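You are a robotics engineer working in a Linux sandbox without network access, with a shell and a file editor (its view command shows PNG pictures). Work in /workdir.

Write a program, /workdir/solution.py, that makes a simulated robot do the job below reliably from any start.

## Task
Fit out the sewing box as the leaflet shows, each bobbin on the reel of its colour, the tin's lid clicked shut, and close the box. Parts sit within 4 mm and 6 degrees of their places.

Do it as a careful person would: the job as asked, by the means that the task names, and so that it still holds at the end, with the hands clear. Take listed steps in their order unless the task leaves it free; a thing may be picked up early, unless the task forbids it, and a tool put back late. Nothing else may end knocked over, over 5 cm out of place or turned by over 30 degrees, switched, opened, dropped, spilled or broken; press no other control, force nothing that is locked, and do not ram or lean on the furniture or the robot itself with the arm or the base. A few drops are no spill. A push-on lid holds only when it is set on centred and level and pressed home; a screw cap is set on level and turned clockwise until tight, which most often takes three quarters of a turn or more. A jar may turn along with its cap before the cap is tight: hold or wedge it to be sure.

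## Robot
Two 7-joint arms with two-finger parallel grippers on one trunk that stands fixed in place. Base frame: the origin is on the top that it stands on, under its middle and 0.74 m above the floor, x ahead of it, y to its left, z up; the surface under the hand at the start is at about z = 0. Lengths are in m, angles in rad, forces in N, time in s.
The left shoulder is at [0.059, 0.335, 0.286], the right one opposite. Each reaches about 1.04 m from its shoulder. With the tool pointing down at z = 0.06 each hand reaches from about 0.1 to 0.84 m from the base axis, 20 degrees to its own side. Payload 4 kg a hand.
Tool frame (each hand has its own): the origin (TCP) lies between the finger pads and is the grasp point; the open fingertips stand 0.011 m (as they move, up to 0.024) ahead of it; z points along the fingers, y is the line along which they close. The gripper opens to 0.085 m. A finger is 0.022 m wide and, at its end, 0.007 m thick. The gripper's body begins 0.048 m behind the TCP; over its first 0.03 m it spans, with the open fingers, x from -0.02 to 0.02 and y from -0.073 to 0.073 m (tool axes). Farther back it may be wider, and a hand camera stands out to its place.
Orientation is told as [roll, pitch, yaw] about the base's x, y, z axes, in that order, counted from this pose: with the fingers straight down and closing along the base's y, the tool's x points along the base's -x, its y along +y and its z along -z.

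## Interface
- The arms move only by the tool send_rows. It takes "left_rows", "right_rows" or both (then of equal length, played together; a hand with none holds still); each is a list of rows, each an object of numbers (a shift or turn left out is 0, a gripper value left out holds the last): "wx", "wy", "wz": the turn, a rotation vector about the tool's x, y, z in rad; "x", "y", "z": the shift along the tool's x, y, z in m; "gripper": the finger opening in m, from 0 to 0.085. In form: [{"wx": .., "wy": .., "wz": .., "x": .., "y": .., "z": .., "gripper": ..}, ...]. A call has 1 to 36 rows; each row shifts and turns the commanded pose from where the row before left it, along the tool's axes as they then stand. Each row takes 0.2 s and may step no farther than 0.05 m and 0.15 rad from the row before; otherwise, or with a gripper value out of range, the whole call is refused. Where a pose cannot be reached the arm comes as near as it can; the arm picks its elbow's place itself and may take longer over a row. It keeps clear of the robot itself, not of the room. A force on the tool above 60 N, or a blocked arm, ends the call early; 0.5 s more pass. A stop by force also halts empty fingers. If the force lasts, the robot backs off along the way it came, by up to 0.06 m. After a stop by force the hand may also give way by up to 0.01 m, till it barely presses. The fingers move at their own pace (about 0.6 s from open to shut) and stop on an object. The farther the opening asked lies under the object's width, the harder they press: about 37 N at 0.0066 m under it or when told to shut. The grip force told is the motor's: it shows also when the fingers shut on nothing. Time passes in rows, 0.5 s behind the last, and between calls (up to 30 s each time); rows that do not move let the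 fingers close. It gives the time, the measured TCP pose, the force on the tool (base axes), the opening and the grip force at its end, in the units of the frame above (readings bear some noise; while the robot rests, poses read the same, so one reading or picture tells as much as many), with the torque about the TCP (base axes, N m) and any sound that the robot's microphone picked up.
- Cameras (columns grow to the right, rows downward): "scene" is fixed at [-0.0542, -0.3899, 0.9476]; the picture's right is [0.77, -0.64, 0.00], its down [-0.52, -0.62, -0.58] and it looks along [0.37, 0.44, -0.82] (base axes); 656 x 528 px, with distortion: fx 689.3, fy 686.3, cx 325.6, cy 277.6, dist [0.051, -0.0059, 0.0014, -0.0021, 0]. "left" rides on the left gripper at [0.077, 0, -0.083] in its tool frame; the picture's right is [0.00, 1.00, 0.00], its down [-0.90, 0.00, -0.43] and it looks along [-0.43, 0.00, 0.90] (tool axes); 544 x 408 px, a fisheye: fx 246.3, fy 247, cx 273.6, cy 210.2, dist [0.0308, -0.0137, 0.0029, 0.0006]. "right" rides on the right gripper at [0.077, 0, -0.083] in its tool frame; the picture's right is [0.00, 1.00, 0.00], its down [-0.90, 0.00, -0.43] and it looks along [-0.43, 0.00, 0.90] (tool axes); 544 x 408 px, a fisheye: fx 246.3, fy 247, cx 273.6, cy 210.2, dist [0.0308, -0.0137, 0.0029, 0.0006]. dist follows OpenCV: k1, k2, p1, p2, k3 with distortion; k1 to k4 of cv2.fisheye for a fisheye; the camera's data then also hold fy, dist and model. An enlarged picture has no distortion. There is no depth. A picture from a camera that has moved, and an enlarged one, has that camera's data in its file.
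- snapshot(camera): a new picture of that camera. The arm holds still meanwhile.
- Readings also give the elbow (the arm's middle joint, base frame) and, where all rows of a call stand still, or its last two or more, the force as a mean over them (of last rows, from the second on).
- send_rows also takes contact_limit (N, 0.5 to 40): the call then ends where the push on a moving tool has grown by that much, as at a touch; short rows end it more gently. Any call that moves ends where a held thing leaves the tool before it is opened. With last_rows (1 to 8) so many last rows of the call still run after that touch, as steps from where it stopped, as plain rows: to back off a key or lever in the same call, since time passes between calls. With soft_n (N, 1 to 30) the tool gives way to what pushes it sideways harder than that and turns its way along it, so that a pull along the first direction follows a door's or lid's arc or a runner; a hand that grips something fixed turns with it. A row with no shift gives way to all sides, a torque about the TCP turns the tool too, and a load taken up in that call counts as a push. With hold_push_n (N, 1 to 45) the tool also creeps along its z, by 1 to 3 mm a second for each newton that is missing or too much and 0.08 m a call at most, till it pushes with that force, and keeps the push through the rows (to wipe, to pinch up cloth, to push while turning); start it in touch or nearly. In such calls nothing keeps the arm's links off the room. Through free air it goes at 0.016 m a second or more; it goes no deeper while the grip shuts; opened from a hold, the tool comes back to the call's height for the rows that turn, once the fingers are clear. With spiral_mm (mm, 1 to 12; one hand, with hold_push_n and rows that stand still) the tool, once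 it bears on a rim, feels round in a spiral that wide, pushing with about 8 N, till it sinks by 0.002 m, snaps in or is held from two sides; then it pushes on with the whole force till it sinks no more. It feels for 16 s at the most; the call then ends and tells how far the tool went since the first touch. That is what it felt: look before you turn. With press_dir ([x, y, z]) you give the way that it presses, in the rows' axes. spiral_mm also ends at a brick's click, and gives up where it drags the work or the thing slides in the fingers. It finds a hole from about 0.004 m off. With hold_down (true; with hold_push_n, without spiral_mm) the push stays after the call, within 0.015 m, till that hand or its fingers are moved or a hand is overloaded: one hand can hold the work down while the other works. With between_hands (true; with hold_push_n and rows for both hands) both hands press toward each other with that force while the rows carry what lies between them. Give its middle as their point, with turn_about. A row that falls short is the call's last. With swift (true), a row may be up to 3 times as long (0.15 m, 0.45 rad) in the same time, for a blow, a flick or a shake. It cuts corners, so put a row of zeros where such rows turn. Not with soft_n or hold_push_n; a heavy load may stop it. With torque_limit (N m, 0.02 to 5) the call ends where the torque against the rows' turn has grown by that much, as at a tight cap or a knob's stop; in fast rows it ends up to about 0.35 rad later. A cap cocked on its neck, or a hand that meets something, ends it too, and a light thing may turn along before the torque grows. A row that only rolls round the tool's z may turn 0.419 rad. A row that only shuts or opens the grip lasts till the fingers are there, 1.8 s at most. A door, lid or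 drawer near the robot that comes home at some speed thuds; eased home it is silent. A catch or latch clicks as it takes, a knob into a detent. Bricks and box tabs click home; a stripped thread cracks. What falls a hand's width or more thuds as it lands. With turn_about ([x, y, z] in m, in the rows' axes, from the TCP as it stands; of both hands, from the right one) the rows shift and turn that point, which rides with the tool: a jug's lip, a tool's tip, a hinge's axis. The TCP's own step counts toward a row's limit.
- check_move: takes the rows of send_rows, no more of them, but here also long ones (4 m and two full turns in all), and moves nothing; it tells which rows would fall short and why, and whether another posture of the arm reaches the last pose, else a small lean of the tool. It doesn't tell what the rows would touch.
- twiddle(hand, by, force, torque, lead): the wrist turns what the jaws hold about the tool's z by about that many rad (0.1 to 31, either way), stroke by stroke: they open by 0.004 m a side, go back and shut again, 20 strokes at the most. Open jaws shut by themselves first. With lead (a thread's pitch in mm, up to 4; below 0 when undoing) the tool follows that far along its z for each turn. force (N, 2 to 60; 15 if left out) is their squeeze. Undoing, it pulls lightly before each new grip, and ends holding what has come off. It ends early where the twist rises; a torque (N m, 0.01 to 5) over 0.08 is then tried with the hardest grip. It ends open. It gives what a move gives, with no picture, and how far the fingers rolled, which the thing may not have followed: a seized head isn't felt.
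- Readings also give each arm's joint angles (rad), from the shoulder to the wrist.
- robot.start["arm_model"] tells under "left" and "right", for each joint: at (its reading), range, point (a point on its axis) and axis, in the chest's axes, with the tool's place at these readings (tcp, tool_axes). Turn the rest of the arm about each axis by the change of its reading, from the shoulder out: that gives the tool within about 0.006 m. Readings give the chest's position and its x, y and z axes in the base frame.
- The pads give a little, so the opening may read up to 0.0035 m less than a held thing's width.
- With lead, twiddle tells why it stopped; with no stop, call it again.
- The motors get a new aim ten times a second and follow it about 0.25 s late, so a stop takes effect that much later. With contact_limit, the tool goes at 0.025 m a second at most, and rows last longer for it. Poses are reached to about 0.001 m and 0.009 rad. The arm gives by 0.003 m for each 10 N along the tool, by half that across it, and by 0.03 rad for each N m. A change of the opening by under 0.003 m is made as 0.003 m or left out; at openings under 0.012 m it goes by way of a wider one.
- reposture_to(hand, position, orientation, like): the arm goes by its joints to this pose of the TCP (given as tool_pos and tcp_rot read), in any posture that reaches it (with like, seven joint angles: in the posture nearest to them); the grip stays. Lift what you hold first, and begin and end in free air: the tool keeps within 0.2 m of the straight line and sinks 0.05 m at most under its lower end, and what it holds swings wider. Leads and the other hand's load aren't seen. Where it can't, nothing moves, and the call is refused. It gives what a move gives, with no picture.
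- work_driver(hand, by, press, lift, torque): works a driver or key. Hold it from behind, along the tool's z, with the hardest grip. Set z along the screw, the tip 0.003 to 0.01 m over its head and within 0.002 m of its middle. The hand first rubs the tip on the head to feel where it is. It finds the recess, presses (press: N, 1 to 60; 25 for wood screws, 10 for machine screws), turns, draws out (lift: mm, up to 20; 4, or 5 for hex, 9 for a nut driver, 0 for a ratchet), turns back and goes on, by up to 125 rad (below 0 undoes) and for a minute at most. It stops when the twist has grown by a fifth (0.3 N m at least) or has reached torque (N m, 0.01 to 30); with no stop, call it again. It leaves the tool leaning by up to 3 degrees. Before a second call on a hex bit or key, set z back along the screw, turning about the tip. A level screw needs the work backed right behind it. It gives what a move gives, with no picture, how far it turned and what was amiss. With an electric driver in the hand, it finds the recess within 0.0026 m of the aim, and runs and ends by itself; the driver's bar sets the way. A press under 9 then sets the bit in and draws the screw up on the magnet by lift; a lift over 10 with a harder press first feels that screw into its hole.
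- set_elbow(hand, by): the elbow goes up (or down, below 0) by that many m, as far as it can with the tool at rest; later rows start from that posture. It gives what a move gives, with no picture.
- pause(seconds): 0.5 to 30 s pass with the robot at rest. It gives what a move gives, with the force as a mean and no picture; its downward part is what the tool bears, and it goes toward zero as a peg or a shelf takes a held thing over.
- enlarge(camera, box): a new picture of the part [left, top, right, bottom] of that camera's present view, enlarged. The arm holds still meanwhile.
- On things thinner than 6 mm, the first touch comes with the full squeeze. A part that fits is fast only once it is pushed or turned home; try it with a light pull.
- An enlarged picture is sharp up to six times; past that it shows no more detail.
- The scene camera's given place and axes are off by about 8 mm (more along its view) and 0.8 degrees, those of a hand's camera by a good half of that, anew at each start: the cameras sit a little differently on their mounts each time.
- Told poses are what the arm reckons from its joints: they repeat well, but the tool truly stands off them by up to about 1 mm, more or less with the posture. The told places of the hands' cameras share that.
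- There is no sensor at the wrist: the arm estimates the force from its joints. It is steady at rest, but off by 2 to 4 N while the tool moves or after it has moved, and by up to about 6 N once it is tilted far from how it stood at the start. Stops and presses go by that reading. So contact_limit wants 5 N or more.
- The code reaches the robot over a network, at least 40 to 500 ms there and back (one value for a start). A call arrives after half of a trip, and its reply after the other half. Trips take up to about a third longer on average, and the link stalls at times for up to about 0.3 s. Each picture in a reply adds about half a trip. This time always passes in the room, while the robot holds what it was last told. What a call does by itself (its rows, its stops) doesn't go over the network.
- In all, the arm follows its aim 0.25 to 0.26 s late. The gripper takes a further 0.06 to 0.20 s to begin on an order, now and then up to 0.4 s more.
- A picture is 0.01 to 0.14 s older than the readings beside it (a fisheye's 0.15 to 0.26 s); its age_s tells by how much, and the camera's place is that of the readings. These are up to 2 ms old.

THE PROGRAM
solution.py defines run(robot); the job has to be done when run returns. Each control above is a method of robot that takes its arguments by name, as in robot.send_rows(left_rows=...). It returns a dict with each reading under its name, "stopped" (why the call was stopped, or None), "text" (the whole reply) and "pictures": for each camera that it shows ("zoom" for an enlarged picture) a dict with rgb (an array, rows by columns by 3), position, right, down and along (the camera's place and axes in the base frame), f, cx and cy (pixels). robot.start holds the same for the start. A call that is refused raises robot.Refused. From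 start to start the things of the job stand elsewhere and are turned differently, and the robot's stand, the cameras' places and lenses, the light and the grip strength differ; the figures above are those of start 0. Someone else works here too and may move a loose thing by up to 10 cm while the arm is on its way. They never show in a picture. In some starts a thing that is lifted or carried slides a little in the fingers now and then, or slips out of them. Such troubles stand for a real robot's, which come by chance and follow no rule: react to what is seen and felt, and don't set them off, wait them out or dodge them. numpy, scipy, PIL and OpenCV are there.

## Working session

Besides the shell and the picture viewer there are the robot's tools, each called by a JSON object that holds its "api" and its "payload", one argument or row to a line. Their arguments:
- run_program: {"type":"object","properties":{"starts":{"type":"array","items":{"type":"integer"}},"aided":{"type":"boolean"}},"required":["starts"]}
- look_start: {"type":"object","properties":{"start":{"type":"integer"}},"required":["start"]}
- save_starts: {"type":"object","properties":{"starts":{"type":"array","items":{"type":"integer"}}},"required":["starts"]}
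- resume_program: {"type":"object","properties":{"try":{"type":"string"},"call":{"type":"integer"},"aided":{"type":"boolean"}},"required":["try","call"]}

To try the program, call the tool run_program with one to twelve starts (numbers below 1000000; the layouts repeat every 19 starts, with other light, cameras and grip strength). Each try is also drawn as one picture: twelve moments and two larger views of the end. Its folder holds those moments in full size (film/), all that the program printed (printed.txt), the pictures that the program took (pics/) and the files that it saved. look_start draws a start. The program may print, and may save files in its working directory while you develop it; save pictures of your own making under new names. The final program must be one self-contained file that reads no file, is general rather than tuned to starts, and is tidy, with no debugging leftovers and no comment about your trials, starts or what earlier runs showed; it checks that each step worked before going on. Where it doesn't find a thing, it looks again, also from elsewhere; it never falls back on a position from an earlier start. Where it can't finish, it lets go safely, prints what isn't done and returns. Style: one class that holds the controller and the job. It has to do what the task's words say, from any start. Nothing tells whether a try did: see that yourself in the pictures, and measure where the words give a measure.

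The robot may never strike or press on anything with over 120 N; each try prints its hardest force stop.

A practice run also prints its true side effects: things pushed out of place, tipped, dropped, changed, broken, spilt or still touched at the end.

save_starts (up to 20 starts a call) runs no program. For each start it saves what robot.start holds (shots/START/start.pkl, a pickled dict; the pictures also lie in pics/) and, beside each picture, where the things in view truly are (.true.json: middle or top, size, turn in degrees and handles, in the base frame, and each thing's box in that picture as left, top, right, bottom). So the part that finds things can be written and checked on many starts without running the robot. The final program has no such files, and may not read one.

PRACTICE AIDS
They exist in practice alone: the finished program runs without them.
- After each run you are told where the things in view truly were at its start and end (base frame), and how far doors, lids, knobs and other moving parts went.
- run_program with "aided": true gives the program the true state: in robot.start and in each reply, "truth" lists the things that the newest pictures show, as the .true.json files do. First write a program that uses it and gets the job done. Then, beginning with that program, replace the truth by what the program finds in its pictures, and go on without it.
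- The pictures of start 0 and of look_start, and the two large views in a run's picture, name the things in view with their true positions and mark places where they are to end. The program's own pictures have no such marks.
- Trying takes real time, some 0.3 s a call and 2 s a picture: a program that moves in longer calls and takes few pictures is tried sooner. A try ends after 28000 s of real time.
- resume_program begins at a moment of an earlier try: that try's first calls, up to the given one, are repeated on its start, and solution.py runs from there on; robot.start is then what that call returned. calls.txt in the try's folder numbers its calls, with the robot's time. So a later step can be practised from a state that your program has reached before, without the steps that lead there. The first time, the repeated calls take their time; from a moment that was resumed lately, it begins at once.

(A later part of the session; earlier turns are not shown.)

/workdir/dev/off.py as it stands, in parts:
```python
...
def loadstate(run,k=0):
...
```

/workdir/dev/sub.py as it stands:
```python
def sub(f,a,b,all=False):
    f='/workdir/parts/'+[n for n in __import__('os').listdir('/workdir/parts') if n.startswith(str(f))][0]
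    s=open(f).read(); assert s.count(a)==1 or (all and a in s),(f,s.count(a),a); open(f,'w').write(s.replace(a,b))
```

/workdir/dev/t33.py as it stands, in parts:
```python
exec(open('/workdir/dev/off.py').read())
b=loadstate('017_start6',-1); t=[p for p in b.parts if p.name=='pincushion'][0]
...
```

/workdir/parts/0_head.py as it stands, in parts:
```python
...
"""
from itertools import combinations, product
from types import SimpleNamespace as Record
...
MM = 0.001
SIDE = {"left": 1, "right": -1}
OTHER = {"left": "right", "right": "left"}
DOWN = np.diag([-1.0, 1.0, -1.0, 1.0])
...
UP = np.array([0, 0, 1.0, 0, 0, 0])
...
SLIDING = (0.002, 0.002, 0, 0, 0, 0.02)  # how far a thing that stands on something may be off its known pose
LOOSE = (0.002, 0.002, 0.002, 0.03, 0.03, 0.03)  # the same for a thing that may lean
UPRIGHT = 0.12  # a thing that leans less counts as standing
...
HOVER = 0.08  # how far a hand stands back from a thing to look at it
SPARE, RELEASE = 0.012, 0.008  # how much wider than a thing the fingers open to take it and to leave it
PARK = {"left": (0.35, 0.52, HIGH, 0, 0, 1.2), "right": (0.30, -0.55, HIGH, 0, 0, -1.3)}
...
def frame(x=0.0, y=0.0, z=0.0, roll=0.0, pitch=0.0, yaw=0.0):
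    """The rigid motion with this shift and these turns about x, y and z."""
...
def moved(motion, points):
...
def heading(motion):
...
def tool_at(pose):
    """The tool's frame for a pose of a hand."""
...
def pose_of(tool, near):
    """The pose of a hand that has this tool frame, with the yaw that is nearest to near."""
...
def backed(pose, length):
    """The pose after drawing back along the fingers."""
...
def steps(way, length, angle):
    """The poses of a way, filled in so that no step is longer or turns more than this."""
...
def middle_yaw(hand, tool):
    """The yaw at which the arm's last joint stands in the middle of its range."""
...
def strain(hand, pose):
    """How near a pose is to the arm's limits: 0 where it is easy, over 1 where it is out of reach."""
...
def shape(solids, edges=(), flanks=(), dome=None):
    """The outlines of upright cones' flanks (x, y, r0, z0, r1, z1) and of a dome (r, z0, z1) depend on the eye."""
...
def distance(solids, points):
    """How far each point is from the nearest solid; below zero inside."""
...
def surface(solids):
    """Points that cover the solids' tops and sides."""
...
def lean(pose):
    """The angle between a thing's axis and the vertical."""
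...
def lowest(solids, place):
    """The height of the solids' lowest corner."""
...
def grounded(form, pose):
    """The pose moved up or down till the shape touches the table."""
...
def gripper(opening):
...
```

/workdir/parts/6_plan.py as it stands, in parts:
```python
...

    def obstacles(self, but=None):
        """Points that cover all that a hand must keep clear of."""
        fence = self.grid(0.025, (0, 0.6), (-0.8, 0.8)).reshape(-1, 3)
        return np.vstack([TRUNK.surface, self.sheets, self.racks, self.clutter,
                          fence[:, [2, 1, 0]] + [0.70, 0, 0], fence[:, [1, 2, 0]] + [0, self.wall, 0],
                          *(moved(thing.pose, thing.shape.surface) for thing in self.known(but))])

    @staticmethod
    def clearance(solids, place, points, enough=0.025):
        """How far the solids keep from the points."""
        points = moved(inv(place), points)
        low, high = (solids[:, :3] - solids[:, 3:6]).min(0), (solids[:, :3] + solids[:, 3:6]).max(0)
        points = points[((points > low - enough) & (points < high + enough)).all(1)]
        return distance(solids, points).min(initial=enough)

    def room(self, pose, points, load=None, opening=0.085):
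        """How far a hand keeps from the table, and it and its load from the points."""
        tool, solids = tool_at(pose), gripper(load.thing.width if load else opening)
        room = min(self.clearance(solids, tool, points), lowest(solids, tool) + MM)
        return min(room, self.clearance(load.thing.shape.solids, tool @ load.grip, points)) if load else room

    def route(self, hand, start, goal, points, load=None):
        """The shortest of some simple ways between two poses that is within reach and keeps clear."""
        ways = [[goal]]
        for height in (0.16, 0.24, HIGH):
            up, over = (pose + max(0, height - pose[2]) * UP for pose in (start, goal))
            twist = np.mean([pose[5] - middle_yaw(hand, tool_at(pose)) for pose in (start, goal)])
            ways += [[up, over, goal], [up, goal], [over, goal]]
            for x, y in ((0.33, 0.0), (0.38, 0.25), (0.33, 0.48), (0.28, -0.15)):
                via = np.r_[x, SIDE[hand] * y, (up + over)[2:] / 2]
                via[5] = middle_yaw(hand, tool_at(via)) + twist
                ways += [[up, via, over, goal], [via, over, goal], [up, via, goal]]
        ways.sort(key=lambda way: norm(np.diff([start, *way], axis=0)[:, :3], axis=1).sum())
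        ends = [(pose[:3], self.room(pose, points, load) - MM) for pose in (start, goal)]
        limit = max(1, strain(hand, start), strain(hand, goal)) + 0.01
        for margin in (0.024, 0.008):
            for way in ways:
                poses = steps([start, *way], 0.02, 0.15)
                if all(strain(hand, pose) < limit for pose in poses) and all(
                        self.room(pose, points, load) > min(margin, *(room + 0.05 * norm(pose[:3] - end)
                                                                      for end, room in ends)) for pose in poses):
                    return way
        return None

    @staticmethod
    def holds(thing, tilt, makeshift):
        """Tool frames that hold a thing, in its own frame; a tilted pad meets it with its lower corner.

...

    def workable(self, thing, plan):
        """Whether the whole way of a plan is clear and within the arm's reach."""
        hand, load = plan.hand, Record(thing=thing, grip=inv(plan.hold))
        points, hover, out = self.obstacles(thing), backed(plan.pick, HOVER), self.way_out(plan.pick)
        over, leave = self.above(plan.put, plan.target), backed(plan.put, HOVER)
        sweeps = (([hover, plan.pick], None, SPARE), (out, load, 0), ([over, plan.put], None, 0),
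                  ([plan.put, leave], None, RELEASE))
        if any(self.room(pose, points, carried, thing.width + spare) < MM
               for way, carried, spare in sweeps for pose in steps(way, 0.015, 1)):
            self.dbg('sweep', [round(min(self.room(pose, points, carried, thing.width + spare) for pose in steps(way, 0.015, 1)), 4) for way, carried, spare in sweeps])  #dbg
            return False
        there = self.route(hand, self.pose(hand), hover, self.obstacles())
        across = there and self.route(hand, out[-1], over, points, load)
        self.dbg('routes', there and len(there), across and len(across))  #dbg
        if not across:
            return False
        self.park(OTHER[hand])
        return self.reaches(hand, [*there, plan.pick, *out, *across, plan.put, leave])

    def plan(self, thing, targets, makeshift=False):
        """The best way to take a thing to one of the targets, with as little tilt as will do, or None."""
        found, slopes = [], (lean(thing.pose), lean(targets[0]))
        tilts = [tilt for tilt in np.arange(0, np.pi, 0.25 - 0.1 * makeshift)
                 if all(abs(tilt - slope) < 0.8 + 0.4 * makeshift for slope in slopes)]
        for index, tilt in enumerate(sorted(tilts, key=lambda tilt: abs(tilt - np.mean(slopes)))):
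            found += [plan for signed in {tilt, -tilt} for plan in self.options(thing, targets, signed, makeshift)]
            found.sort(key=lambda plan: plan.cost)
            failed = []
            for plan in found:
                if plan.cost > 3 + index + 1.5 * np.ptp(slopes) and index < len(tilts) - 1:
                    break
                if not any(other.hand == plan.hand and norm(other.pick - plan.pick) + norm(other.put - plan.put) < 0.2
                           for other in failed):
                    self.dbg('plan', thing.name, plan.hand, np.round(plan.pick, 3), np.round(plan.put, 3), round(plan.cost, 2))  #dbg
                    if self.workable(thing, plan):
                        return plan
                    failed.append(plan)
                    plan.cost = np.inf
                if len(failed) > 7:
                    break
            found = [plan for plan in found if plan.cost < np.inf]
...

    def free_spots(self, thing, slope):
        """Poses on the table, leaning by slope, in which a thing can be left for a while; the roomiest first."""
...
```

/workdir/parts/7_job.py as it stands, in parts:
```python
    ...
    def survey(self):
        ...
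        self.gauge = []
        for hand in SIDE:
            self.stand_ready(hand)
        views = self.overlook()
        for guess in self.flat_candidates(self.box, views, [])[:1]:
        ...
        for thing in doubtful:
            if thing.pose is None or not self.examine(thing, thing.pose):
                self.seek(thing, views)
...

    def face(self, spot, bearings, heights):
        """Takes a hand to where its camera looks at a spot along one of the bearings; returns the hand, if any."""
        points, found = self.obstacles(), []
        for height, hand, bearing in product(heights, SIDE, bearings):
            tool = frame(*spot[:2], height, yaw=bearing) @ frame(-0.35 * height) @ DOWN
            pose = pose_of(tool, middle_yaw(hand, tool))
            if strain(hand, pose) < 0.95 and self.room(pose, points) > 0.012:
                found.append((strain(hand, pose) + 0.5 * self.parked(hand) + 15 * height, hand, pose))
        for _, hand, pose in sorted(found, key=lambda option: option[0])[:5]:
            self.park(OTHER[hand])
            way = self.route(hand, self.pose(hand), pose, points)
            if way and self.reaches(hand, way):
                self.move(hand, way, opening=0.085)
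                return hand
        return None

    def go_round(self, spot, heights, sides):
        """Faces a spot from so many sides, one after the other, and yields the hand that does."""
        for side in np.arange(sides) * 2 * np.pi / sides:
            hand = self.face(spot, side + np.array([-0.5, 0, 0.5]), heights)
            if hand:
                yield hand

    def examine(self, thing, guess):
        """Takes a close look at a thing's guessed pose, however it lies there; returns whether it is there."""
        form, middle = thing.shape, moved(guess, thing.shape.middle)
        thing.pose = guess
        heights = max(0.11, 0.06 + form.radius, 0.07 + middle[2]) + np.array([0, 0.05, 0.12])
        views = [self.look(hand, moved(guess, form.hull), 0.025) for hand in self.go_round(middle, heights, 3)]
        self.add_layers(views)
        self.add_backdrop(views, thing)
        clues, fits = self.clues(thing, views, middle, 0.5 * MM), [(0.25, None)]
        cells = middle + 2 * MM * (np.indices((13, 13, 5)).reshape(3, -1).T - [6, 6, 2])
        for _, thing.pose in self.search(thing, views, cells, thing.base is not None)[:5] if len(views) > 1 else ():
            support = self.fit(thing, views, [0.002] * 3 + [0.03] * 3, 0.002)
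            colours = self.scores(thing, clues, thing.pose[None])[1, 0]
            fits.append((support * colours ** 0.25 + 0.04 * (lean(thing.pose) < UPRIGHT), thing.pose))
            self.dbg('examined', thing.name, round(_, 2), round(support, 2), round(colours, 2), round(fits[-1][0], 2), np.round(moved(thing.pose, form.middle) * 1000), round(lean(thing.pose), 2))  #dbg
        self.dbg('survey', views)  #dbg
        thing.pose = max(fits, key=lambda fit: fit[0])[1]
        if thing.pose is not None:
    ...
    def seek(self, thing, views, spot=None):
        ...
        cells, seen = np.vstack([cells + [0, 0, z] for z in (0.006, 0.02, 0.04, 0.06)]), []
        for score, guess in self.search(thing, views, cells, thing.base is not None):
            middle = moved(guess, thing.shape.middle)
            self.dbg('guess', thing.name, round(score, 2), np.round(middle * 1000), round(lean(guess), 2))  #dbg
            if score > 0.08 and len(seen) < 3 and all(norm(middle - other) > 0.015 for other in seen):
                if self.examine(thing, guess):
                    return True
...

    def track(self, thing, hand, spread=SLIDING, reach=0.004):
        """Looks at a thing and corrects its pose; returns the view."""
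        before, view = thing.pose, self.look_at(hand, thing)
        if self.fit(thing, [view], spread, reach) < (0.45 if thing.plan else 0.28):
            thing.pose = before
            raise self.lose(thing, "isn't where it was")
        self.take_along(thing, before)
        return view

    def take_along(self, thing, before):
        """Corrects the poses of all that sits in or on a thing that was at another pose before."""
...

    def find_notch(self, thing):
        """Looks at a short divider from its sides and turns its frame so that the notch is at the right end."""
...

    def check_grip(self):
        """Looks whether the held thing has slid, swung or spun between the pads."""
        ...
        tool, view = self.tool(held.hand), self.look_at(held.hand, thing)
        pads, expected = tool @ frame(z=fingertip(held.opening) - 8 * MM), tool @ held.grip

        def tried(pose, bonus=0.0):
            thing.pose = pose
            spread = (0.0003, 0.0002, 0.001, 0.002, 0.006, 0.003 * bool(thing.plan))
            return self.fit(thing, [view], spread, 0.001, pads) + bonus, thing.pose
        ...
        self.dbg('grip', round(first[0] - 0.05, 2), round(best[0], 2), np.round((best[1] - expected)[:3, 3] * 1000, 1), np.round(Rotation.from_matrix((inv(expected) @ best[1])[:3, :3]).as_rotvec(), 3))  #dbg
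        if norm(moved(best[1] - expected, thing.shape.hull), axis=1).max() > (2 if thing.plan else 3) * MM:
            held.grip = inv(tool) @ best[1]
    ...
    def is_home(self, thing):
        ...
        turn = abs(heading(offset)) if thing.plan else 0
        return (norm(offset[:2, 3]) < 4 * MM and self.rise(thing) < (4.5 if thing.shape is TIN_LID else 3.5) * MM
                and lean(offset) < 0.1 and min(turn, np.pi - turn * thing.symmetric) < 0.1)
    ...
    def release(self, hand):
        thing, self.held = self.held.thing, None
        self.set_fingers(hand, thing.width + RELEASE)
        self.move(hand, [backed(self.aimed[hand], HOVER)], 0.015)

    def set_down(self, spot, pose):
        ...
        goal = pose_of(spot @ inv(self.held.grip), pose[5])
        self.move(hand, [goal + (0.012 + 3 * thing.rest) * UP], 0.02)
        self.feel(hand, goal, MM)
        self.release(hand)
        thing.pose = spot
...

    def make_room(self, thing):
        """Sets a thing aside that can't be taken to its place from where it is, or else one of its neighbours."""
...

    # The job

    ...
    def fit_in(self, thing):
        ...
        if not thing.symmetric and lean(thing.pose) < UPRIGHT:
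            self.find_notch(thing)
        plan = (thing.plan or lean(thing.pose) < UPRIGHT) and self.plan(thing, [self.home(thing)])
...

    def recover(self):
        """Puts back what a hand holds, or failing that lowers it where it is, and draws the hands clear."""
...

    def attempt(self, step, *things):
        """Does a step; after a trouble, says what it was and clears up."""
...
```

```bash
cd /workdir && cat > /tmp/ed2.py <<'EOF'
import sys; sys.path.insert(0,'/workdir/dev')
from sub import sub
sub(6,'''    def obstacles(self, but=None):
        """Points that cover all that a hand must keep clear of."""
        fence = self.grid(0.025, (0, 0.6), (-0.8, 0.8)).reshape(-1, 3)
        return np.vstack([TRUNK.surface, self.sheets, self.racks, self.clutter,
                          fence[:, [2, 1, 0]] + [0.70, 0, 0], fence[:, [1, 2, 0]] + [0, self.wall, 0],
                          *(moved(thing.pose, thing.shape.surface) for thing in self.known(but))])
''','''    def obstacles(self, but=None, hand=None):
        """Points that cover all that a hand must keep clear of; for a given hand also the other one, if it is loaded."""
        fence, load = self.grid(0.025, (0, 0.6), (-0.8, 0.8)).reshape(-1, 3), hand and self.load(OTHER[hand])
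        holder = [moved(self.tool(load.hand), surface(gripper(load.width)))] if load else []
        return np.vstack([TRUNK.surface, self.sheets, self.racks, self.clutter, *holder,
                          fence[:, [2, 1, 0]] + [0.70, 0, 0], fence[:, [1, 2, 0]] + [0, self.wall, 0],
                          *(moved(thing.pose, thing.shape.surface) for thing in self.known(but))])
''')
sub(6,'gripper(load.thing.width if load else opening)','gripper(load.width if load else opening)')
s=open('/workdir/parts/6_plan.py').read()
a=s.index('    @staticmethod\n    def holds'); b=s.index('    @staticmethod\n    def way_out')
s=s[:a]+'''    @staticmethod
    def side_holds(thing, tilt, makeshift):
        """Ways to hold a thing by its sides, each with the tool's frame in the thing's.

        A tilted pad meets the thing with its lower corner. Makeshift holds, good enough to set it aside,
        may also be higher up or off the pads' middle.
        """
        tips, offsets = thing.tips, [7 * MM * (tilt > 0)]
        if makeshift and thing.shape is not LID:
            top = thing.shape.hull[:, 2].max()
            tips, offsets = [*tips, 0.45 * top, 0.6 * top], [0, -3 * MM, 3 * MM, -7 * MM, 7 * MM]
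        return [Record(width=thing.width, cost=(0.03 if makeshift else 0.15) * rank,
                       tool=frame(shift, 0, tip + 4 * MM * np.sin(tilt), pitch=sign * tilt) @ DOWN
                       @ frame(sign * offset, 0, -fingertip(thing.width)))
                for rank, (tip, offset, shift) in enumerate(product(tips, offsets, thing.shifts))
                for sign in ((1, -1) if tilt else (1,))]

    @staticmethod
    def end_holds(thing):
        """Ways to hold a thing that lies on its side by its top and its bottom."""
        length, height = thing.shape.hull[:, 1:].max(0)
        offsets = length * np.array([0.6, -0.6, 0.8, -0.8] if thing.plan else [0, 0.35, -0.35])
        depth = min(5 * MM, thing.width / 2 - MM)
        return [Record(width=height, cost=0.05 * rank,
                       tool=frame(z=height / 2, roll=roll) @ frame(offset, 0, depth - fingertip(height)))
                for rank, offset in enumerate(offsets) for roll in (np.pi / 2, -np.pi / 2)]

    def stances(self, thing, place, hold, points, spare):
        """For each hand the turns about the thing's axis at which it can take this hold there, best first."""
        found, solids = {hand: [] for hand in SIDE}, gripper(hold.width + spare)
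        points = points[norm(points[:, :2] - place[:2, 3], axis=1) < 0.45 + points[:, 2]]
        middle = moved(place, thing.shape.middle)
        around = cKDTree(points[norm(points - middle, axis=1) < 0.12])
        turns = np.pi * (np.array([0.5, -0.5]) if thing.plan else np.arange(24) / 12)
        for turn in turns - np.pi / 2 * (thing.shape is RAIL and lean(thing.pose) > 1):
            tool = place @ frame(yaw=turn) @ hold.tool
            bottom = lowest(solids, tool)
            if bottom < 0.8 * MM or lowest(solids[-4:], tool) < 5 * MM or abs(tool[2, 1]) > 0.55 + 0.2 * bool(thing.plan):
                continue
            near = points[points[:, 2] > bottom - 3 * MM]
            room = min(self.clearance(solids[:-2], tool, near, 0.012), self.clearance(solids[-2:], tool, near) - 0.004)
            sight = np.linspace(middle, moved(tool, self.mount["left"][:3, 3]), 30)[6:]
            blind = not thing.plan and around.query(sight)[0].min() < 5 * MM
            for hand in SIDE if room > MM else ():
                pose = pose_of(tool, middle_yaw(hand, tool))
                effort = max(strain(hand, pose), strain(hand, backed(pose, HOVER)))
                if effort < 1:
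                    again = sum(norm(pose - other) < 0.4 for other in thing.tried)
                    found[hand].append(Record(turn=turn, pose=pose, cost=effort ** 2 + 4 * MM / room + again + blind
                                              + 1.5 * abs(pose[3:5]).sum()))
        return {hand: sorted(options, key=lambda option: option.cost) for hand, options in found.items()}

    def options(self, thing, targets, holds, hands):
        """Ways to take a thing to one of the targets with one of the holds, each with its cost."""
        here, there, found = self.obstacles(thing, hands[0]), self.obstacles(thing), []
        yaws = {hand: self.pose(hand)[5] for hand in hands}
        for hold in holds:
            picks = self.stances(thing, thing.pose, hold, here, SPARE)
            for index, target in enumerate(targets) if any(picks[hand] for hand in hands) else ():
                puts = self.stances(thing, target, hold, there, RELEASE)
                for hand in hands:
                    cost = hold.cost + 0.05 * index + 0.1 * self.parked(hand)
                    found += [Record(hand=hand, hold=frame(yaw=put.turn) @ hold.tool, width=hold.width, target=target,
                                     spin=pick.turn - put.turn, pick=pick.pose, put=put.pose,
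                                     cost=cost + pick.cost + put.cost
                                     + 0.04 * abs(pick.pose[5] - [put.pose[5], yaws[hand]]).sum())
                              for pick, put in product(picks[hand][:6], puts[hand][:6])
                              if thing.symmetric or pick.turn == put.turn]
        return found

'''+s[b:]
a=s.index('    def workable'); b=s.index('    def free_spots')
s=s[:a]+'''    def workable(self, thing, plan):
        """Whether the whole way of a plan is clear and within the arm's reach."""
        hand, load = plan.hand, Record(thing=thing, grip=inv(plan.hold), width=plan.width)
        points, hover, out = self.obstacles(thing), backed(plan.pick, HOVER), self.way_out(plan.pick)
        over, leave = self.above(plan.put, plan.target), backed(plan.put, HOVER)
        sweeps = (([hover, plan.pick], None, SPARE), (out, load, 0), ([over, plan.put], None, 0),
                  ([plan.put, leave], None, RELEASE))
        room = self.room(plan.pick, points, load)
        if any(self.room(pose, points, carried, plan.width + spare) < min(MM, room - MM if carried else 1)
               for way, carried, spare in sweeps for pose in steps(way, 0.015, 1)):
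            self.dbg('sweep', [round(min(self.room(pose, points, carried, plan.width + spare) for pose in steps(way, 0.015, 1)), 4) for way, carried, spare in sweeps])  #dbg
            return False
        there = self.route(hand, self.pose(hand), hover, self.obstacles(None, hand))
        across = there and self.route(hand, out[-1], over, points, load)
        self.dbg('routes', there and len(there), across and len(across))  #dbg
        if not across:
            return False
        self.park(OTHER[hand])
        return self.reaches(hand, [*there, plan.pick] + [*out, *across, plan.put, leave] * (not self.held))

    def plan(self, thing, targets, makeshift=False, hands=tuple(SIDE)):
        """The best way to take a thing to one of the targets, with as little tilt as will do, or None."""
        found, slopes = [], np.array([lean(thing.pose), lean(targets[0])]) * (not thing.notches)
        tilts = [tilt for tilt in np.arange(0, np.pi, 0.25 - 0.1 * makeshift)
                 if abs(tilt - slopes).max() < 0.8 + 0.4 * makeshift and not (makeshift and thing.notches)]
        tilts.sort(key=lambda tilt: abs(tilt - slopes.mean()))
        families = [self.side_holds(thing, tilt, makeshift) for tilt in tilts]
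        if lean(targets[0]) > 0.7 and (thing.top or thing.notches):
            families.append(self.end_holds(thing))
        for index, holds in enumerate(families):
            found, failed = sorted(found + self.options(thing, targets, holds, hands), key=lambda plan: plan.cost), []
            for plan in found:
                if plan.cost > 3 + index + 1.5 * np.ptp(slopes) and holds is not families[-1] or len(failed) > 7:
                    break
                if not any(other.hand == plan.hand and norm(other.pick - plan.pick) + norm(other.put - plan.put) < 0.2
                           for other in failed):
                    self.dbg('plan', thing.name, plan.hand, np.round(plan.pick, 3), np.round(plan.put, 3), round(plan.cost, 2))  #dbg
                    if self.workable(thing, plan):
                        return plan
                    failed.append(plan)
                    plan.cost = np.inf
            found = [plan for plan in found if plan.cost < np.inf]
        return None

    @staticmethod
    def meetings(thing, hand):
        """Poses in which a hand can hold out a divider: a face looks up to it, the top edge up to the other hand."""
        return [frame(0.36, 0, 0.2, SIDE[hand] * np.pi / 4, yaw=turn) @ frame(yaw=face) @ frame(*-thing.shape.middle)
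                for turn in (0, 0.4, -0.4) for face in (np.pi / 2, -np.pi / 2)]

'''+s[b:]
open('/workdir/parts/6_plan.py','w').write(s)
EOF
python3 /tmp/ed2.py
```

```text
(no output)
```

```bash
cd /workdir && cat > /tmp/ed3.py <<'EOF'
import sys; sys.path.insert(0,'/workdir/dev')
from sub import sub
s=open('/workdir/parts/7_job.py').read()
def rep(start,end,new):
    global s
    a=s.index(start); b=s.index(end,a); s=s[:a]+new+s[b:]
rep('    def face(self','    @staticmethod\n    def settle','''    def face(self, spot, bearings, heights):
        """Takes a hand to where its camera looks at a spot along one of the bearings; returns the hand, if any."""
        points, found, parked = self.obstacles(), [], {hand: self.parked(hand) for hand in SIDE}
        for height, slant, hand, bearing in product(heights, (0.35, 0.8), SIDE, bearings):
            tool = frame(*spot[:2], height, yaw=bearing) @ frame(-slant * height) @ DOWN
            pose = pose_of(tool, middle_yaw(hand, tool))
            if (effort := strain(hand, pose)) < 0.95:
                found.append((effort + 0.8 * parked[hand] + 15 * height + 2 * slant, hand, pose))
        clear = (option for option in sorted(found, key=lambda option: option[0]) if self.room(option[2], points) > 0.012)
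        for _, hand, pose in islice(clear, 6):
            self.park(OTHER[hand])
            way = self.route(hand, self.pose(hand), pose, points)
            if way and self.reaches(hand, way):
                self.move(hand, way, opening=0.085)
                return hand
        return None

    def go_round(self, spot, heights, sides):
        """Faces a spot from up to so many sides, as far apart as can be, and each time yields the hand that does."""
        bearings, apart = np.arange(12) * np.pi / 6, np.full(12, np.pi)
        for _ in range(sides):
            for least in (5.5 / sides, 0.9, 0.4):
                if hand := self.face(spot, bearings[apart > least], heights):
                    apart = np.minimum(apart, np.arccos(np.cos(bearings - self.pose(hand)[5])))
                    yield hand
                    break
            else:
                return

    def examine(self, thing, guess, overview):
        """Takes a close look at a thing's guessed pose, however it lies there; returns whether it is there."""
        form, middle = thing.shape, moved(guess, thing.shape.middle)
        thing.pose = guess
        heights = max(0.11, 0.06 + form.radius, 0.07 + middle[2]) + np.array([0, 0.05, 0.12])
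        views = [self.look(hand, moved(guess, form.hull), 0.025) for hand in self.go_round(middle, heights, 3)]
        self.add_layers(views)
        if len(views) < 2:
            views += [view for view in overview if len(self.visible_edges(view, form, guess, self.known(thing))) > 20]
        self.dbg('survey', views)  #dbg
        thing.pose = self.best_pose(thing, views, middle) if len(views) > 1 else None
        if thing.pose is None:
            return False
        if thing.notches:
            self.find_notches(thing, views)
        self.settle(thing)
        self.unclutter(thing)
        return True

    def best_pose(self, thing, views, spot):
        """The pose near a spot in which a thing agrees best with close pictures; None if it isn't there."""
        form, others, fits = thing.shape, self.known(but=thing), []
        self.add_backdrop(views, thing)
        alike = [other for other in (self.box, *self.parts) if other.shape is form]
        clues = [self.clues(other, views, spot, 0.5 * MM) for other in alike]
        cells = spot + 2 * MM * (np.indices((13, 13, 5)).reshape(3, -1).T - [6, 6, 2])
        for _, thing.pose in self.search(thing, views, cells, thing is not self.box)[:5]:
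            support = self.fit(thing, views, LOOSE, 0.002)
            colours = {other.name: self.scores(other, clue, thing.pose[None])[1, 0] for other, clue in zip(alike, clues)}
            taken = any(other.shape is form and norm(moved(other.pose - thing.pose, form.middle)) < form.radius / 2
                        for other in others)
            shown = sum(len(self.visible_edges(view, form, thing.pose)) for view in views)
            if colours[thing.name] == max(colours.values()) and not taken:
                fits.append((support * colours[thing.name] ** 0.25 + 0.04 * (lean(thing.pose) < UPRIGHT), shown, thing.pose))
            self.dbg('examined', thing.name, round(_, 2), round(support, 2), np.round(list(colours.values()), 2), round(support * colours[thing.name] ** 0.25, 2), shown, taken, np.round(moved(thing.pose, form.middle) * 1000), round(lean(thing.pose), 2))  #dbg
        return max([(0, None), *((merit * shown ** 0.3, pose) for merit, shown, pose in fits if merit > 0.28)],
                   key=lambda fit: fit[0])[1]

''')
s=s.replace('self.examine(thing, thing.pose):','self.examine(thing, thing.pose, views):').replace('if self.examine(thing, guess):','if self.examine(thing, guess, views):').replace('thing.base is not None):\n            middle','thing is not self.box):\n            middle')
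rep('    def track(self','    def take_along','''    def track(self, thing, hand, spread=SLIDING, reach=0.004):
        """Looks at a thing and corrects its pose; returns the view."""
        before, view = thing.pose, self.look_at(hand, thing)
        if self.fit(thing, [view], spread, reach) < (0.45 if thing.plan else 0.28):
            thing.pose = before
            raise self.lose(thing, "isn't where it was")
        self.take_along(thing, before)
        return view

''')
rep('    def find_notch(self','    def check_grip','''    def find_notches(self, thing, views):
        """Flips a divider's frame so that its notches are where they show; returns by how much that is plain."""
        middle, others = frame(*thing.shape.middle), self.known(but=thing)
        poses = [thing.pose @ middle @ frame(roll=roll, yaw=yaw) @ inv(middle)
                 for roll in (0, np.pi)[:1 + (lean(thing.pose) > UPRIGHT)] for yaw in (0, np.pi)]
        supports = [np.nan_to_num(self.align(views, thing.notches, lambda _, view: inv(self.camera(view)) @ pose,
                                             [0], [4], others)[1]).sum() for pose in poses]
        self.dbg('notch', np.round(supports, 2))  #dbg
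        thing.pose = poses[np.argmax(supports)]
        return np.ptp(supports)

    def tell_ends(self, thing):
        """Looks at a standing short divider from its sides till it is plain which end has the notch."""
        views = []
        for bearing in heading(thing.pose) + np.array([0, np.pi]):
            if hand := self.face(thing.pose[:3, 3], bearing + np.array([-0.2, 0, 0.2]), (0.12, 0.15)):
                views.append(self.track(thing, hand))
                if self.find_notches(thing, views) > 0.25:
                    return

    # Handling

    def pick(self, thing, plan):
        """Grips a thing and lifts it, or takes it over from the other hand."""
        hand, giver = plan.hand, self.held
        thing.tried.append(plan.pick)
        self.travel(hand, backed(plan.pick, HOVER), plan.width + SPARE)
        thing.pose = thing.pose @ frame(yaw=plan.spin)
        view = self.track(thing, hand, LOOSE if giver else SLIDING)
        if giver:
            giver.grip = inv(self.tool(giver.hand)) @ thing.pose
        goal = pose_of(thing.pose @ plan.hold, plan.pick[5])
        self.move(hand, [backed(goal, 0.055)], 0.02)
        if self.feel(hand, goal, 0.005) and norm((self.pose(hand) - goal)[:3]) > 0.003:
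            raise self.lose(thing, "is blocked by something")
        self.set_fingers(hand, 0)
        if not 0.75 * plan.width - 2 * MM < self.opening(hand) < plan.width + 3 * MM:
            raise self.lose(thing, "isn't between the fingers")
        if giver:
            self.release(giver.hand)
        tool = self.tool(hand)
        thing.pose = frame(*-moved(inv(tool) @ thing.pose, thing.shape.middle)[1] * tool[:3, 1]) @ thing.pose
        if giver:
            self.fit(thing, [view, self.look_at(hand, thing)], LOOSE, 0.002)
        else:
            self.fit(thing, [self.look_at(hand, thing)], np.array(SLIDING) / 2, 0.002)
        self.held = Record(thing=thing, hand=hand, grip=inv(tool) @ thing.pose, width=plan.width,
                           opening=self.opening(hand), origin=None if giver else (thing.pose, goal))
        self.move(hand, self.way_out(self.aimed[hand]), 0.015)

''')
s=s.replace('''        pads, expected = tool @ frame(z=fingertip(held.opening) - 8 * MM), tool @ held.grip

''','''        pads, expected = tool @ frame(z=fingertip(held.opening) - 8 * MM), tool @ held.grip
        if len(self.visible_edges(view, thing.shape, expected, self.known(but=thing))) < 20:
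            return

''')
s=s.replace('''        if norm(moved(best[1] - expected, thing.shape.hull), axis=1).max() > (2 if thing.plan else 3) * MM:''',
'''        shift = norm(moved(best[1] - expected, thing.shape.hull), axis=1).max()
        if best[0] > 0.55 and shift > (2 if thing.plan else 3) * MM:''')
s=s.replace('(4.5 if thing.shape is TIN_LID else 3.5) * MM','(3.5 if thing.plan else 4.5) * MM')
s=s.replace('''        thing, self.held = self.held.thing, None
        self.set_fingers(hand, thing.width + RELEASE)
''','''        width, self.held = self.held.width, None
        self.set_fingers(hand, width + RELEASE)
''')
s=s.replace('''        self.move(hand, [goal + (0.012 + 3 * thing.rest) * UP], 0.02)
        self.feel(hand, goal, MM)
''','''        self.move(hand, [goal + 0.03 * UP], 0.02)
        self.feel(hand, goal, 1.5 * MM)
''')
rep('    def make_room','    # The job','''    def hand_over(self, thing):
        """Lifts a lying divider by its edges and passes it to the other hand, which fits it; returns whether it could."""
        for hand in sorted(SIDE, key=lambda hand: -SIDE[hand] * thing.pose[1, 3]):
            if plan := self.plan(thing, self.meetings(thing, hand), True, [hand]):
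                self.pick(thing, plan)
                self.travel(hand, plan.put)
                self.check_grip()
                if not (plan := self.plan(thing, [self.home(thing)], hands=[OTHER[hand]])):
                    raise RuntimeError(f"the {thing.name} can't be passed on")
                self.pick(thing, plan)
                self.put(thing, plan)
                return True
        return False

    def drag(self, thing):
        """Sets shut fingertips on a thing and draws it towards the open; returns whether it could."""
        points, cover = self.obstacles(thing), moved(thing.pose, thing.shape.surface)
        top = cover[(cover[:, 2] - 0.5 * norm((cover - moved(thing.pose, thing.shape.middle))[:, :2], axis=1)).argmax()]
        around, found = cKDTree(points[points[:, 2] > cover[:, 2].min() + 3 * MM, :2]), []
        for bearing in np.arange(12) * np.pi / 6:
            way = 0.05 * np.array([np.cos(bearing), np.sin(bearing), 0, 0, 0, 0])
            crowded = np.exp(-around.query(cover[::3, None, :2] + np.linspace(way[:2] / 5, way[:2], 5))[0] / 0.01).mean()
            for hand, yaw in product(SIDE, np.arange(12) * np.pi / 6):
                tool = frame(*top, yaw=yaw) @ frame(z=fingertip(0)) @ DOWN
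                pose = pose_of(tool, middle_yaw(hand, tool))
                effort = max(strain(hand, pose + HOVER * UP), strain(hand, pose), strain(hand, pose + way))
                again = sum(norm(pose + way - other) < 0.03 for other in thing.tried)
                found += [(20 * crowded + effort ** 2 + again, hand, [pose + HOVER * UP, pose, pose + way])] * int(effort < 1)
        clear = (option for option in sorted(found, key=lambda option: option[0])
                 if all(self.room(pose, points, None, 0) > 2 * MM for pose in steps(option[2], 0.015, 1)))
        for _, hand, (hover, start, end) in islice(clear, 1):
            thing.tried.append(end)
            self.travel(hand, hover, 0)
            self.move(hand, [start + 0.015 * UP], 0.02)
            self.feel(hand, start - 4 * MM * UP, 1.5 * MM, 5)
            self.send(hand, self.rows(hand, [self.aimed[hand] + end - start], 0.004, 1), hold_push_n=6)
            self.lose(thing, "has been dragged")
            self.draw_back(hand)
            return True
        return False

    def make_room(self, thing):
        """Moves a thing that can't be taken straight to its place, or else one of its neighbours."""
        near = [(norm(other.pose[:2, 3] - thing.pose[:2, 3]) - other.shape.radius, other)
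                for other in self.known(but=thing) if other.top and not other.done]
        near = [other for gap, other in sorted(near, key=lambda pair: pair[0]) if gap < 0.07 + thing.shape.radius]
        if not ((self.hand_over if thing.notches else self.set_aside)(thing) or any(map(self.set_aside, near))
                or self.drag(thing)):
            raise self.lose(thing, "is out of the hands' reach")

''')
s=s.replace('''        for hand in SIDE:
            self.unwind(hand)
''','''        for hand in filter(self.twisted, SIDE):
            self.park(hand)
''').replace('            self.find_notch(thing)','            self.tell_ends(thing)')
rep('    def recover(self','    def attempt','''    def withdraw(self, hand):
        self.set_fingers(hand, self.opening(hand) + RELEASE)
        self.draw_back(hand)
        self.stand_ready(hand)

    def recover(self):
        """Draws the hands clear. What one holds is put back, or failing that lowered where it is."""
        for hand in SIDE:
            if not self.parked(hand) and not self.load(hand):
                self.withdraw(hand)
        held = self.held
        if held and held.origin:
            origin, held.origin = held.origin, None
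            self.set_down(*origin)
        elif held:
            self.feel(held.hand, self.aimed[held.hand] - moved(held.thing.pose, held.thing.shape.hull)[:, 2].min() * UP, 0.003)
            self.held = None
            self.lose(held.thing, "has been let go")
            self.withdraw(held.hand)

''')
open('/workdir/parts/7_job.py','w').write(s)
sub(0,'import combinations, product','import combinations, islice, product')
EOF
python3 /tmp/ed3.py && python3 build.py && cat > dev/t40.py <<'EOF'
exec(open('/workdir/dev/off.py').read())
np.set_printoptions(suppress=True,linewidth=200,precision=2)
rng=np.random.default_rng(int(sys.argv[1]))
def setup(run):
    b=loadstate(run,0); b.cur={h:np.array(PARK[h]) for h in SIDE}; b.pose=lambda h:b.cur[h]; b.tool=lambda h:tool_at(b.cur[h]); b.reaches=lambda h,w:True; b.park=lambda h:None; b.dbg=lambda k,*a:None
    b.racks=np.vstack([moved(t.pose,RACK.surface) for t in b.parts[:3]]); return b
def dropped(b,t,pitch):
    pts=b.obstacles(t); p0=t.pose
    for _ in range(300):
        xy=moved(p0,t.shape.middle)[:2]+rng.normal(0,0.05,2)
        p=grounded(t.shape,frame(*xy,yaw=(heading(p0)+rng.normal(0,0.4)) if t.plan else rng.uniform(0,6.3))@frame(pitch=pitch)@frame(*-t.shape.middle))
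        if b.clearance(t.shape.solids,p,pts)>0.0005 and distance(b.box.shape.solids,moved(inv(b.box.pose),np.array([[*xy,0.004]])))[0]>0 and xy[0]>-0.05: return p
if __name__=='__main__':
  for run in sys.argv[2:]:
    b=setup(run)
    for t in b.parts[:3]:
        p0=t.pose
        for k in range(3):
            t.pose=p0; t.pose=dropped(b,t,rng.choice([-1,1])*np.pi/2); t0=time.time(); b.held=None; b.cur={h:np.array(PARK[h]) for h in SIDE}
            if t.pose is None: continue
            at=moved(t.pose,t.shape.middle)[:2]; p=q=None
            for hand in sorted(SIDE, key=lambda hand: -SIDE[hand] * t.pose[1, 3]):
                p=b.plan(t,b.meetings(t,hand),True,[hand])
                if p: break
            if p:
                b.cur[hand]=p.put; t.pose=p.target; b.held=Record(thing=t,hand=hand,grip=inv(p.hold),width=p.width)
                q=b.plan(t,[b.home(t)],hands=[OTHER[hand]])
            print(t.name[:12],at,p and (hand[0],p.put,round(p.cost,1)),q and (q.pick,round(q.put[5],1),round(q.cost,1)),f'{time.time()-t0:.0f}s',flush=True)
        b.held=None; t.pose=t.base.pose@t.place; t.done=True
EOF
ls runs | tail -8; python3 dev/t40.py 0 $(ls runs | tail -6 | head -2)
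```

```text
1822 lines
015_start9
016_start9
017_start1
017_start13
017_start14
017_start3
017_start6
017_start9
long divider [0.53 0.57] ('l', array([0.29, 0.01, 0.21, 0.79, 0.  , 3.14]), np.float64(2.5)) (array([ 0.36, -0.02,  0.22, -0.79,  0.  , -3.14]), np.float64(-1.6), np.float64(2.1)) 1s
long divider [0.52 0.49] ('l', array([0.43, 0.01, 0.21, 0.79, 0.  , 3.14]), np.float64(2.1)) (array([ 0.36, -0.02,  0.22, -0.79,  0.  , -3.14]), np.float64(-1.6), np.float64(2.1)) 1s
long divider [0.44 0.55] ('l', array([0.43, 0.01, 0.21, 0.79, 0.  , 3.14]), np.float64(2.2)) (array([ 0.36, -0.02,  0.22, -0.79,  0.  , -3.14]), np.float64(-1.6), np.float64(2.1)) 1s
left short d [0.42 0.34] ('l', array([0.33, 0.01, 0.21, 0.79, 0.  , 3.14]), np.float64(2.1)) (array([ 0.38, -0.02,  0.22, -0.79,  0.  , -3.14]), np.float64(-3.1), np.float64(2.8)) 1s
left short d [0.33 0.41] ('l', array([0.39, 0.01, 0.21, 0.79, 0.  , 3.14]), np.float64(2.5)) (array([ 0.34, -0.02,  0.22, -0.79,  0.  , -3.14]), np.float64(-3.1), np.float64(2.4)) 1s
left short d [0.4  0.55] None None 1s
right short  [0.39 0.54] ('l', array([0.39, 0.01, 0.21, 0.79, 0.  , 3.14]), np.float64(2.2)) (array([ 0.34, -0.02,  0.22, -0.79,  0.  , -3.14]), np.float64(0.0), np.float64(3.1)) 1s
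right short  [0.41 0.55] ('l', array([0.32, 0.01, 0.21, 0.79, 0.  , 3.14]), np.float64(2.2)) (array([ 0.38, -0.02,  0.22, -0.79,  0.  , -3.14]), np.float64(-3.1), np.float64(2.7)) 1s
right short  [0.35 0.54] ('l', array([0.33, 0.01, 0.21, 0.79, 0.  , 3.14]), np.float64(2.3)) (array([ 0.38, -0.02,  0.22, -0.79,  0.  , -3.14]), np.float64(0.0), np.float64(2.4)) 1s
long divider [0.54 0.52] ('l', array([0.43, 0.01, 0.21, 0.79, 0.  , 3.14]), np.float64(2.3)) (array([ 0.36, -0.02,  0.22, -0.79,  0.  , -3.14]), np.float64(-1.4), np.float64(2.1)) 1s
long divider [0.55 0.5 ] ('l', array([0.28, 0.05, 0.21, 0.79, 0.  , 2.74]), np.float64(3.5)) (array([ 0.35, -0.02,  0.22,  0.79,  0.  , -0.4 ]), np.float64(-1.4), np.float64(2.4)) 1s
long divider [0.52 0.54] ('l', array([0.43, 0.01, 0.21, 0.79, 0.  , 3.14]), np.float64(2.2)) (array([ 0.36, -0.02,  0.22, -0.79,  0.  , -3.14]), np.float64(-1.4), np.float64(2.1)) 2s
left short d [0.47 0.58] ('l', array([0.39, 0.01, 0.21, 0.79, 0.  , 3.14]), np.float64(2.2)) (array([ 0.34, -0.02,  0.22, -0.79,  0.  , -3.14]), np.float64(0.1), np.float64(3.1)) 1s
left short d [0.47 0.55] None None 1s
left short d [0.39 0.39] ('l', array([0.39, 0.01, 0.21, 0.79, 0.  , 3.14]), np.float64(2.3)) (array([ 0.34, -0.02,  0.22, -0.79,  0.  , -3.14]), np.float64(-3.0), np.float64(2.4)) 1s
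right short  [0.57 0.45] ('l', array([0.39, 0.01, 0.21, 0.79, 0.  , 3.14]), np.float64(2.2)) (array([ 0.34, -0.02,  0.22, -0.79,  0.  , -3.14]), np.float64(0.1), np.float64(3.1)) 1s
right short  [0.48 0.34] ('l', array([0.39, 0.01, 0.21, 0.79, 0.  , 3.14]), np.float64(2.2)) (array([ 0.34, -0.02,  0.22, -0.79,  0.  , -3.14]), np.float64(0.1), np.float64(3.1)) 1s
right short  [0.4  0.38] ('l', array([0.39, 0.01, 0.21, 0.79, 0.  , 3.14]), np.float64(2.1)) (array([ 0.34, -0.02,  0.22, -0.79,  0.  , -3.14]), np.float64(-3.0), np.float64(2.4)) 1s
```

```bash
cd /workdir && cat > dev/e2.py <<'EOF'
class Trial(SewingBox):
    DROPS = DROP_LIST
    def put(self, thing, plan):
        if thing.name in self.DROPS:
            dx, dy, z, roll = self.DROPS.pop(thing.name); h = plan.hand
            p = self.aimed[h] + [dx, dy, 0, 0, 0, 0]; p[2] = z
            self.move(h, [p]); q = pose_of(tool_at(p) @ frame(roll=roll), p[5]); self.move(h, [q])
            self.set_fingers(h, 0.085)
            self.held = None
            raise self.lose(thing, "was dropped on purpose")
        super().put(thing, plan)
    def fit_in(self, thing):
        if thing.name == STOP_AT: thing.rounds = 99; return
        super().fit_in(thing)
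def run(robot):
    Trial(robot).run()
EOF
cat > dev/mk.py <<'EOF'
"""python3 dev/mk.py RUN STATE 'drops dict' STOP"""
import sys,subprocess
if sys.argv[1]!='-': subprocess.run(['python3','/workdir/res.py',sys.argv[1],sys.argv[2]])
else: subprocess.run(['python3','/workdir/build.py'])
open('/workdir/solution.py','a').write(f'\nDROP_LIST={sys.argv[3]}\nSTOP_AT={sys.argv[4]!r}\n'+open('/workdir/dev/e2.py').read())
EOF
sed -i "s/            self.surveyed = True\n            return True/XX/" dev/dbg.txt
python3 - <<'EOF'
s=open('/workdir/dev/dbg.txt').read()
s=s.replace("            self.surveyed = True\n","            self.surveyed = True\n            if len(self.racks) > 3000 and not self.parts[0].done: self.racks = np.vstack([moved(t.pose, RACK.surface) for t in self.parts[:3]])\n")
s=s.replace("== 'examine' or","== 'best_pose' or")
open('/workdir/dev/dbg.txt','w').write(s)
EOF
python3 -c "
exec(open('/workdir/dev/off.py').read())
b=loadstate('017_start6',0); print(len(b.racks),len(RACK.surface))
for t in b.parts[:4]+b.parts[-1:]+[b.box]: print(t.name,np.round(t.pose[:3,3],3),round(heading(t.pose),2))"
python3 dev/mk.py 017_start6 0 "{'long divider':(-0.0,-0.09,0.10,0.6),'left short divider':(0.03,-0.08,0.1,-0.6),'right short divider':(0.0,-0.08,0.1,0.6)}" "peg rail"
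```

```text
1102 163
long divider [0.496 0.366 0.006] 3.11
left short divider [0.462 0.367 0.006] 3.11
right short divider [0.428 0.368 0.006] 3.11
peg rail [ 0.336 -0.09   0.   ] 0.04
box lid [0.162 0.497 0.   ] 1.69
box [0.28  0.181 0.   ] 0.06
1823 lines
017_start6 call 113 long divider
```

```bash
cd /workdir && sed -i 's/len(self.racks) > 3000/len(self.racks) > 1000/' dev/dbg.txt && python3 dev/mk.py 017_start6 0 "{'long divider':(-0.04,-0.16,0.10,0.6),'left short divider':(0.0,-0.10,0.1,-0.6),'right short divider':(-0.08,0.03,0.1,0.6)}" "peg rail"
```

```text
1823 lines
017_start6 call 113 long divider
```

{"api": "resume_program", "payload": {
  "try": "017_start6",
  "call": 113
}}

```text
start 6: the program ran to its end; ended at 1097 s after 468 calls; force stops 0; side effects: none; picture: runs/018_start6/film.png
truly, at the start (base frame, m): sewing box middle [0.28, 0.181, 0.018], turned -87.0 degrees; long divider middle [0.496, 0.365, 0.026], turned -92.0 degrees; short divider middle [0.462, 0.367, 0.026], turned -92.0 degrees; short divider middle [0.428, 0.368, 0.026], turned -92.0 degrees; peg rail middle [0.335, -0.09, 0.034], turned -88.0 degrees; cotton reel middle [0.095, 0.189, 0.022], turned 40.0 degrees; full bobbin middle [0.459, -0.177, 0.006], turned -178.0 degrees; cotton reel middle [0.438, 0.223, 0.022], turned -173.0 degrees; full bobbin middle [0.45, -0.004, 0.006], turned 50.0 degrees; cotton reel middle [0.072, -0.193, 0.022], turned -162.0 degrees; full bobbin middle [0.059, 0.062, 0.006], turned -13.0 degrees; cotton reel middle [0.527, -0.179, 0.022], turned -96.0 degrees; full bobbin middle [0.186, -0.19, 0.006], turned -124.0 degrees; cotton reel middle [0.262, -0.058, 0.022], turned -46.0 degrees; full bobbin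 middle [0.399, -0.054, 0.006], turned 147.0 degrees; felt pincushion middle [0.459, 0.145, 0.018], turned -141.0 degrees
truly, at the end (base frame, m): sewing box middle [0.28, 0.181, 0.018], turned -87.0 degrees; long divider middle [0.288, 0.181, 0.028], turned 93.0 degrees; short divider middle [0.247, 0.219, 0.028], turned 4.0 degrees; short divider middle [0.253, 0.139, 0.028], turned 3.0 degrees; peg rail middle [0.335, -0.09, 0.034], turned -88.0 degrees; cotton reel middle [0.095, 0.189, 0.022], turned 40.0 degrees; full bobbin middle [0.459, -0.177, 0.006], turned -178.0 degrees; cotton reel middle [0.199, -0.11, 0.022], turned -173.0 degrees; full bobbin middle [0.48, -0.016, 0.01], turned 61.0 degrees; cotton reel middle [0.072, -0.193, 0.022], turned -162.0 degrees; full bobbin middle [0.059, 0.062, 0.006], turned -13.0 degrees; cotton reel middle [0.527, -0.179, 0.022], turned -96.0 degrees; full bobbin middle [0.186, -0.19, 0.006], turned -124.0 degrees; cotton reel middle [0.46, -0.03, 0.022], turned -46.0 degrees; full bobbin middle [0.46, 0.071, 0.006], turned 147.0 degrees; felt pincushion middle [0.2, -0.031, 0.018], turned 174.0 degrees
At 265 s: the long divider was dropped on purpose
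At 476 s: the right arm fell short of its goal
At 581 s: the yellow bobbin has slipped out of the fingers
At 785 s: the left short divider was dropped on purpose
At 943 s: the right short divider was dropped on purpose
Not in place: peg rail, red reel, yellow reel, green reel, blue reel, purple reel, red bobbin, yellow bobbin, green bobbin, blue bobbin, purple bobbin, needle case, thimble, pincushion, button tin, tin lid, box lid
```

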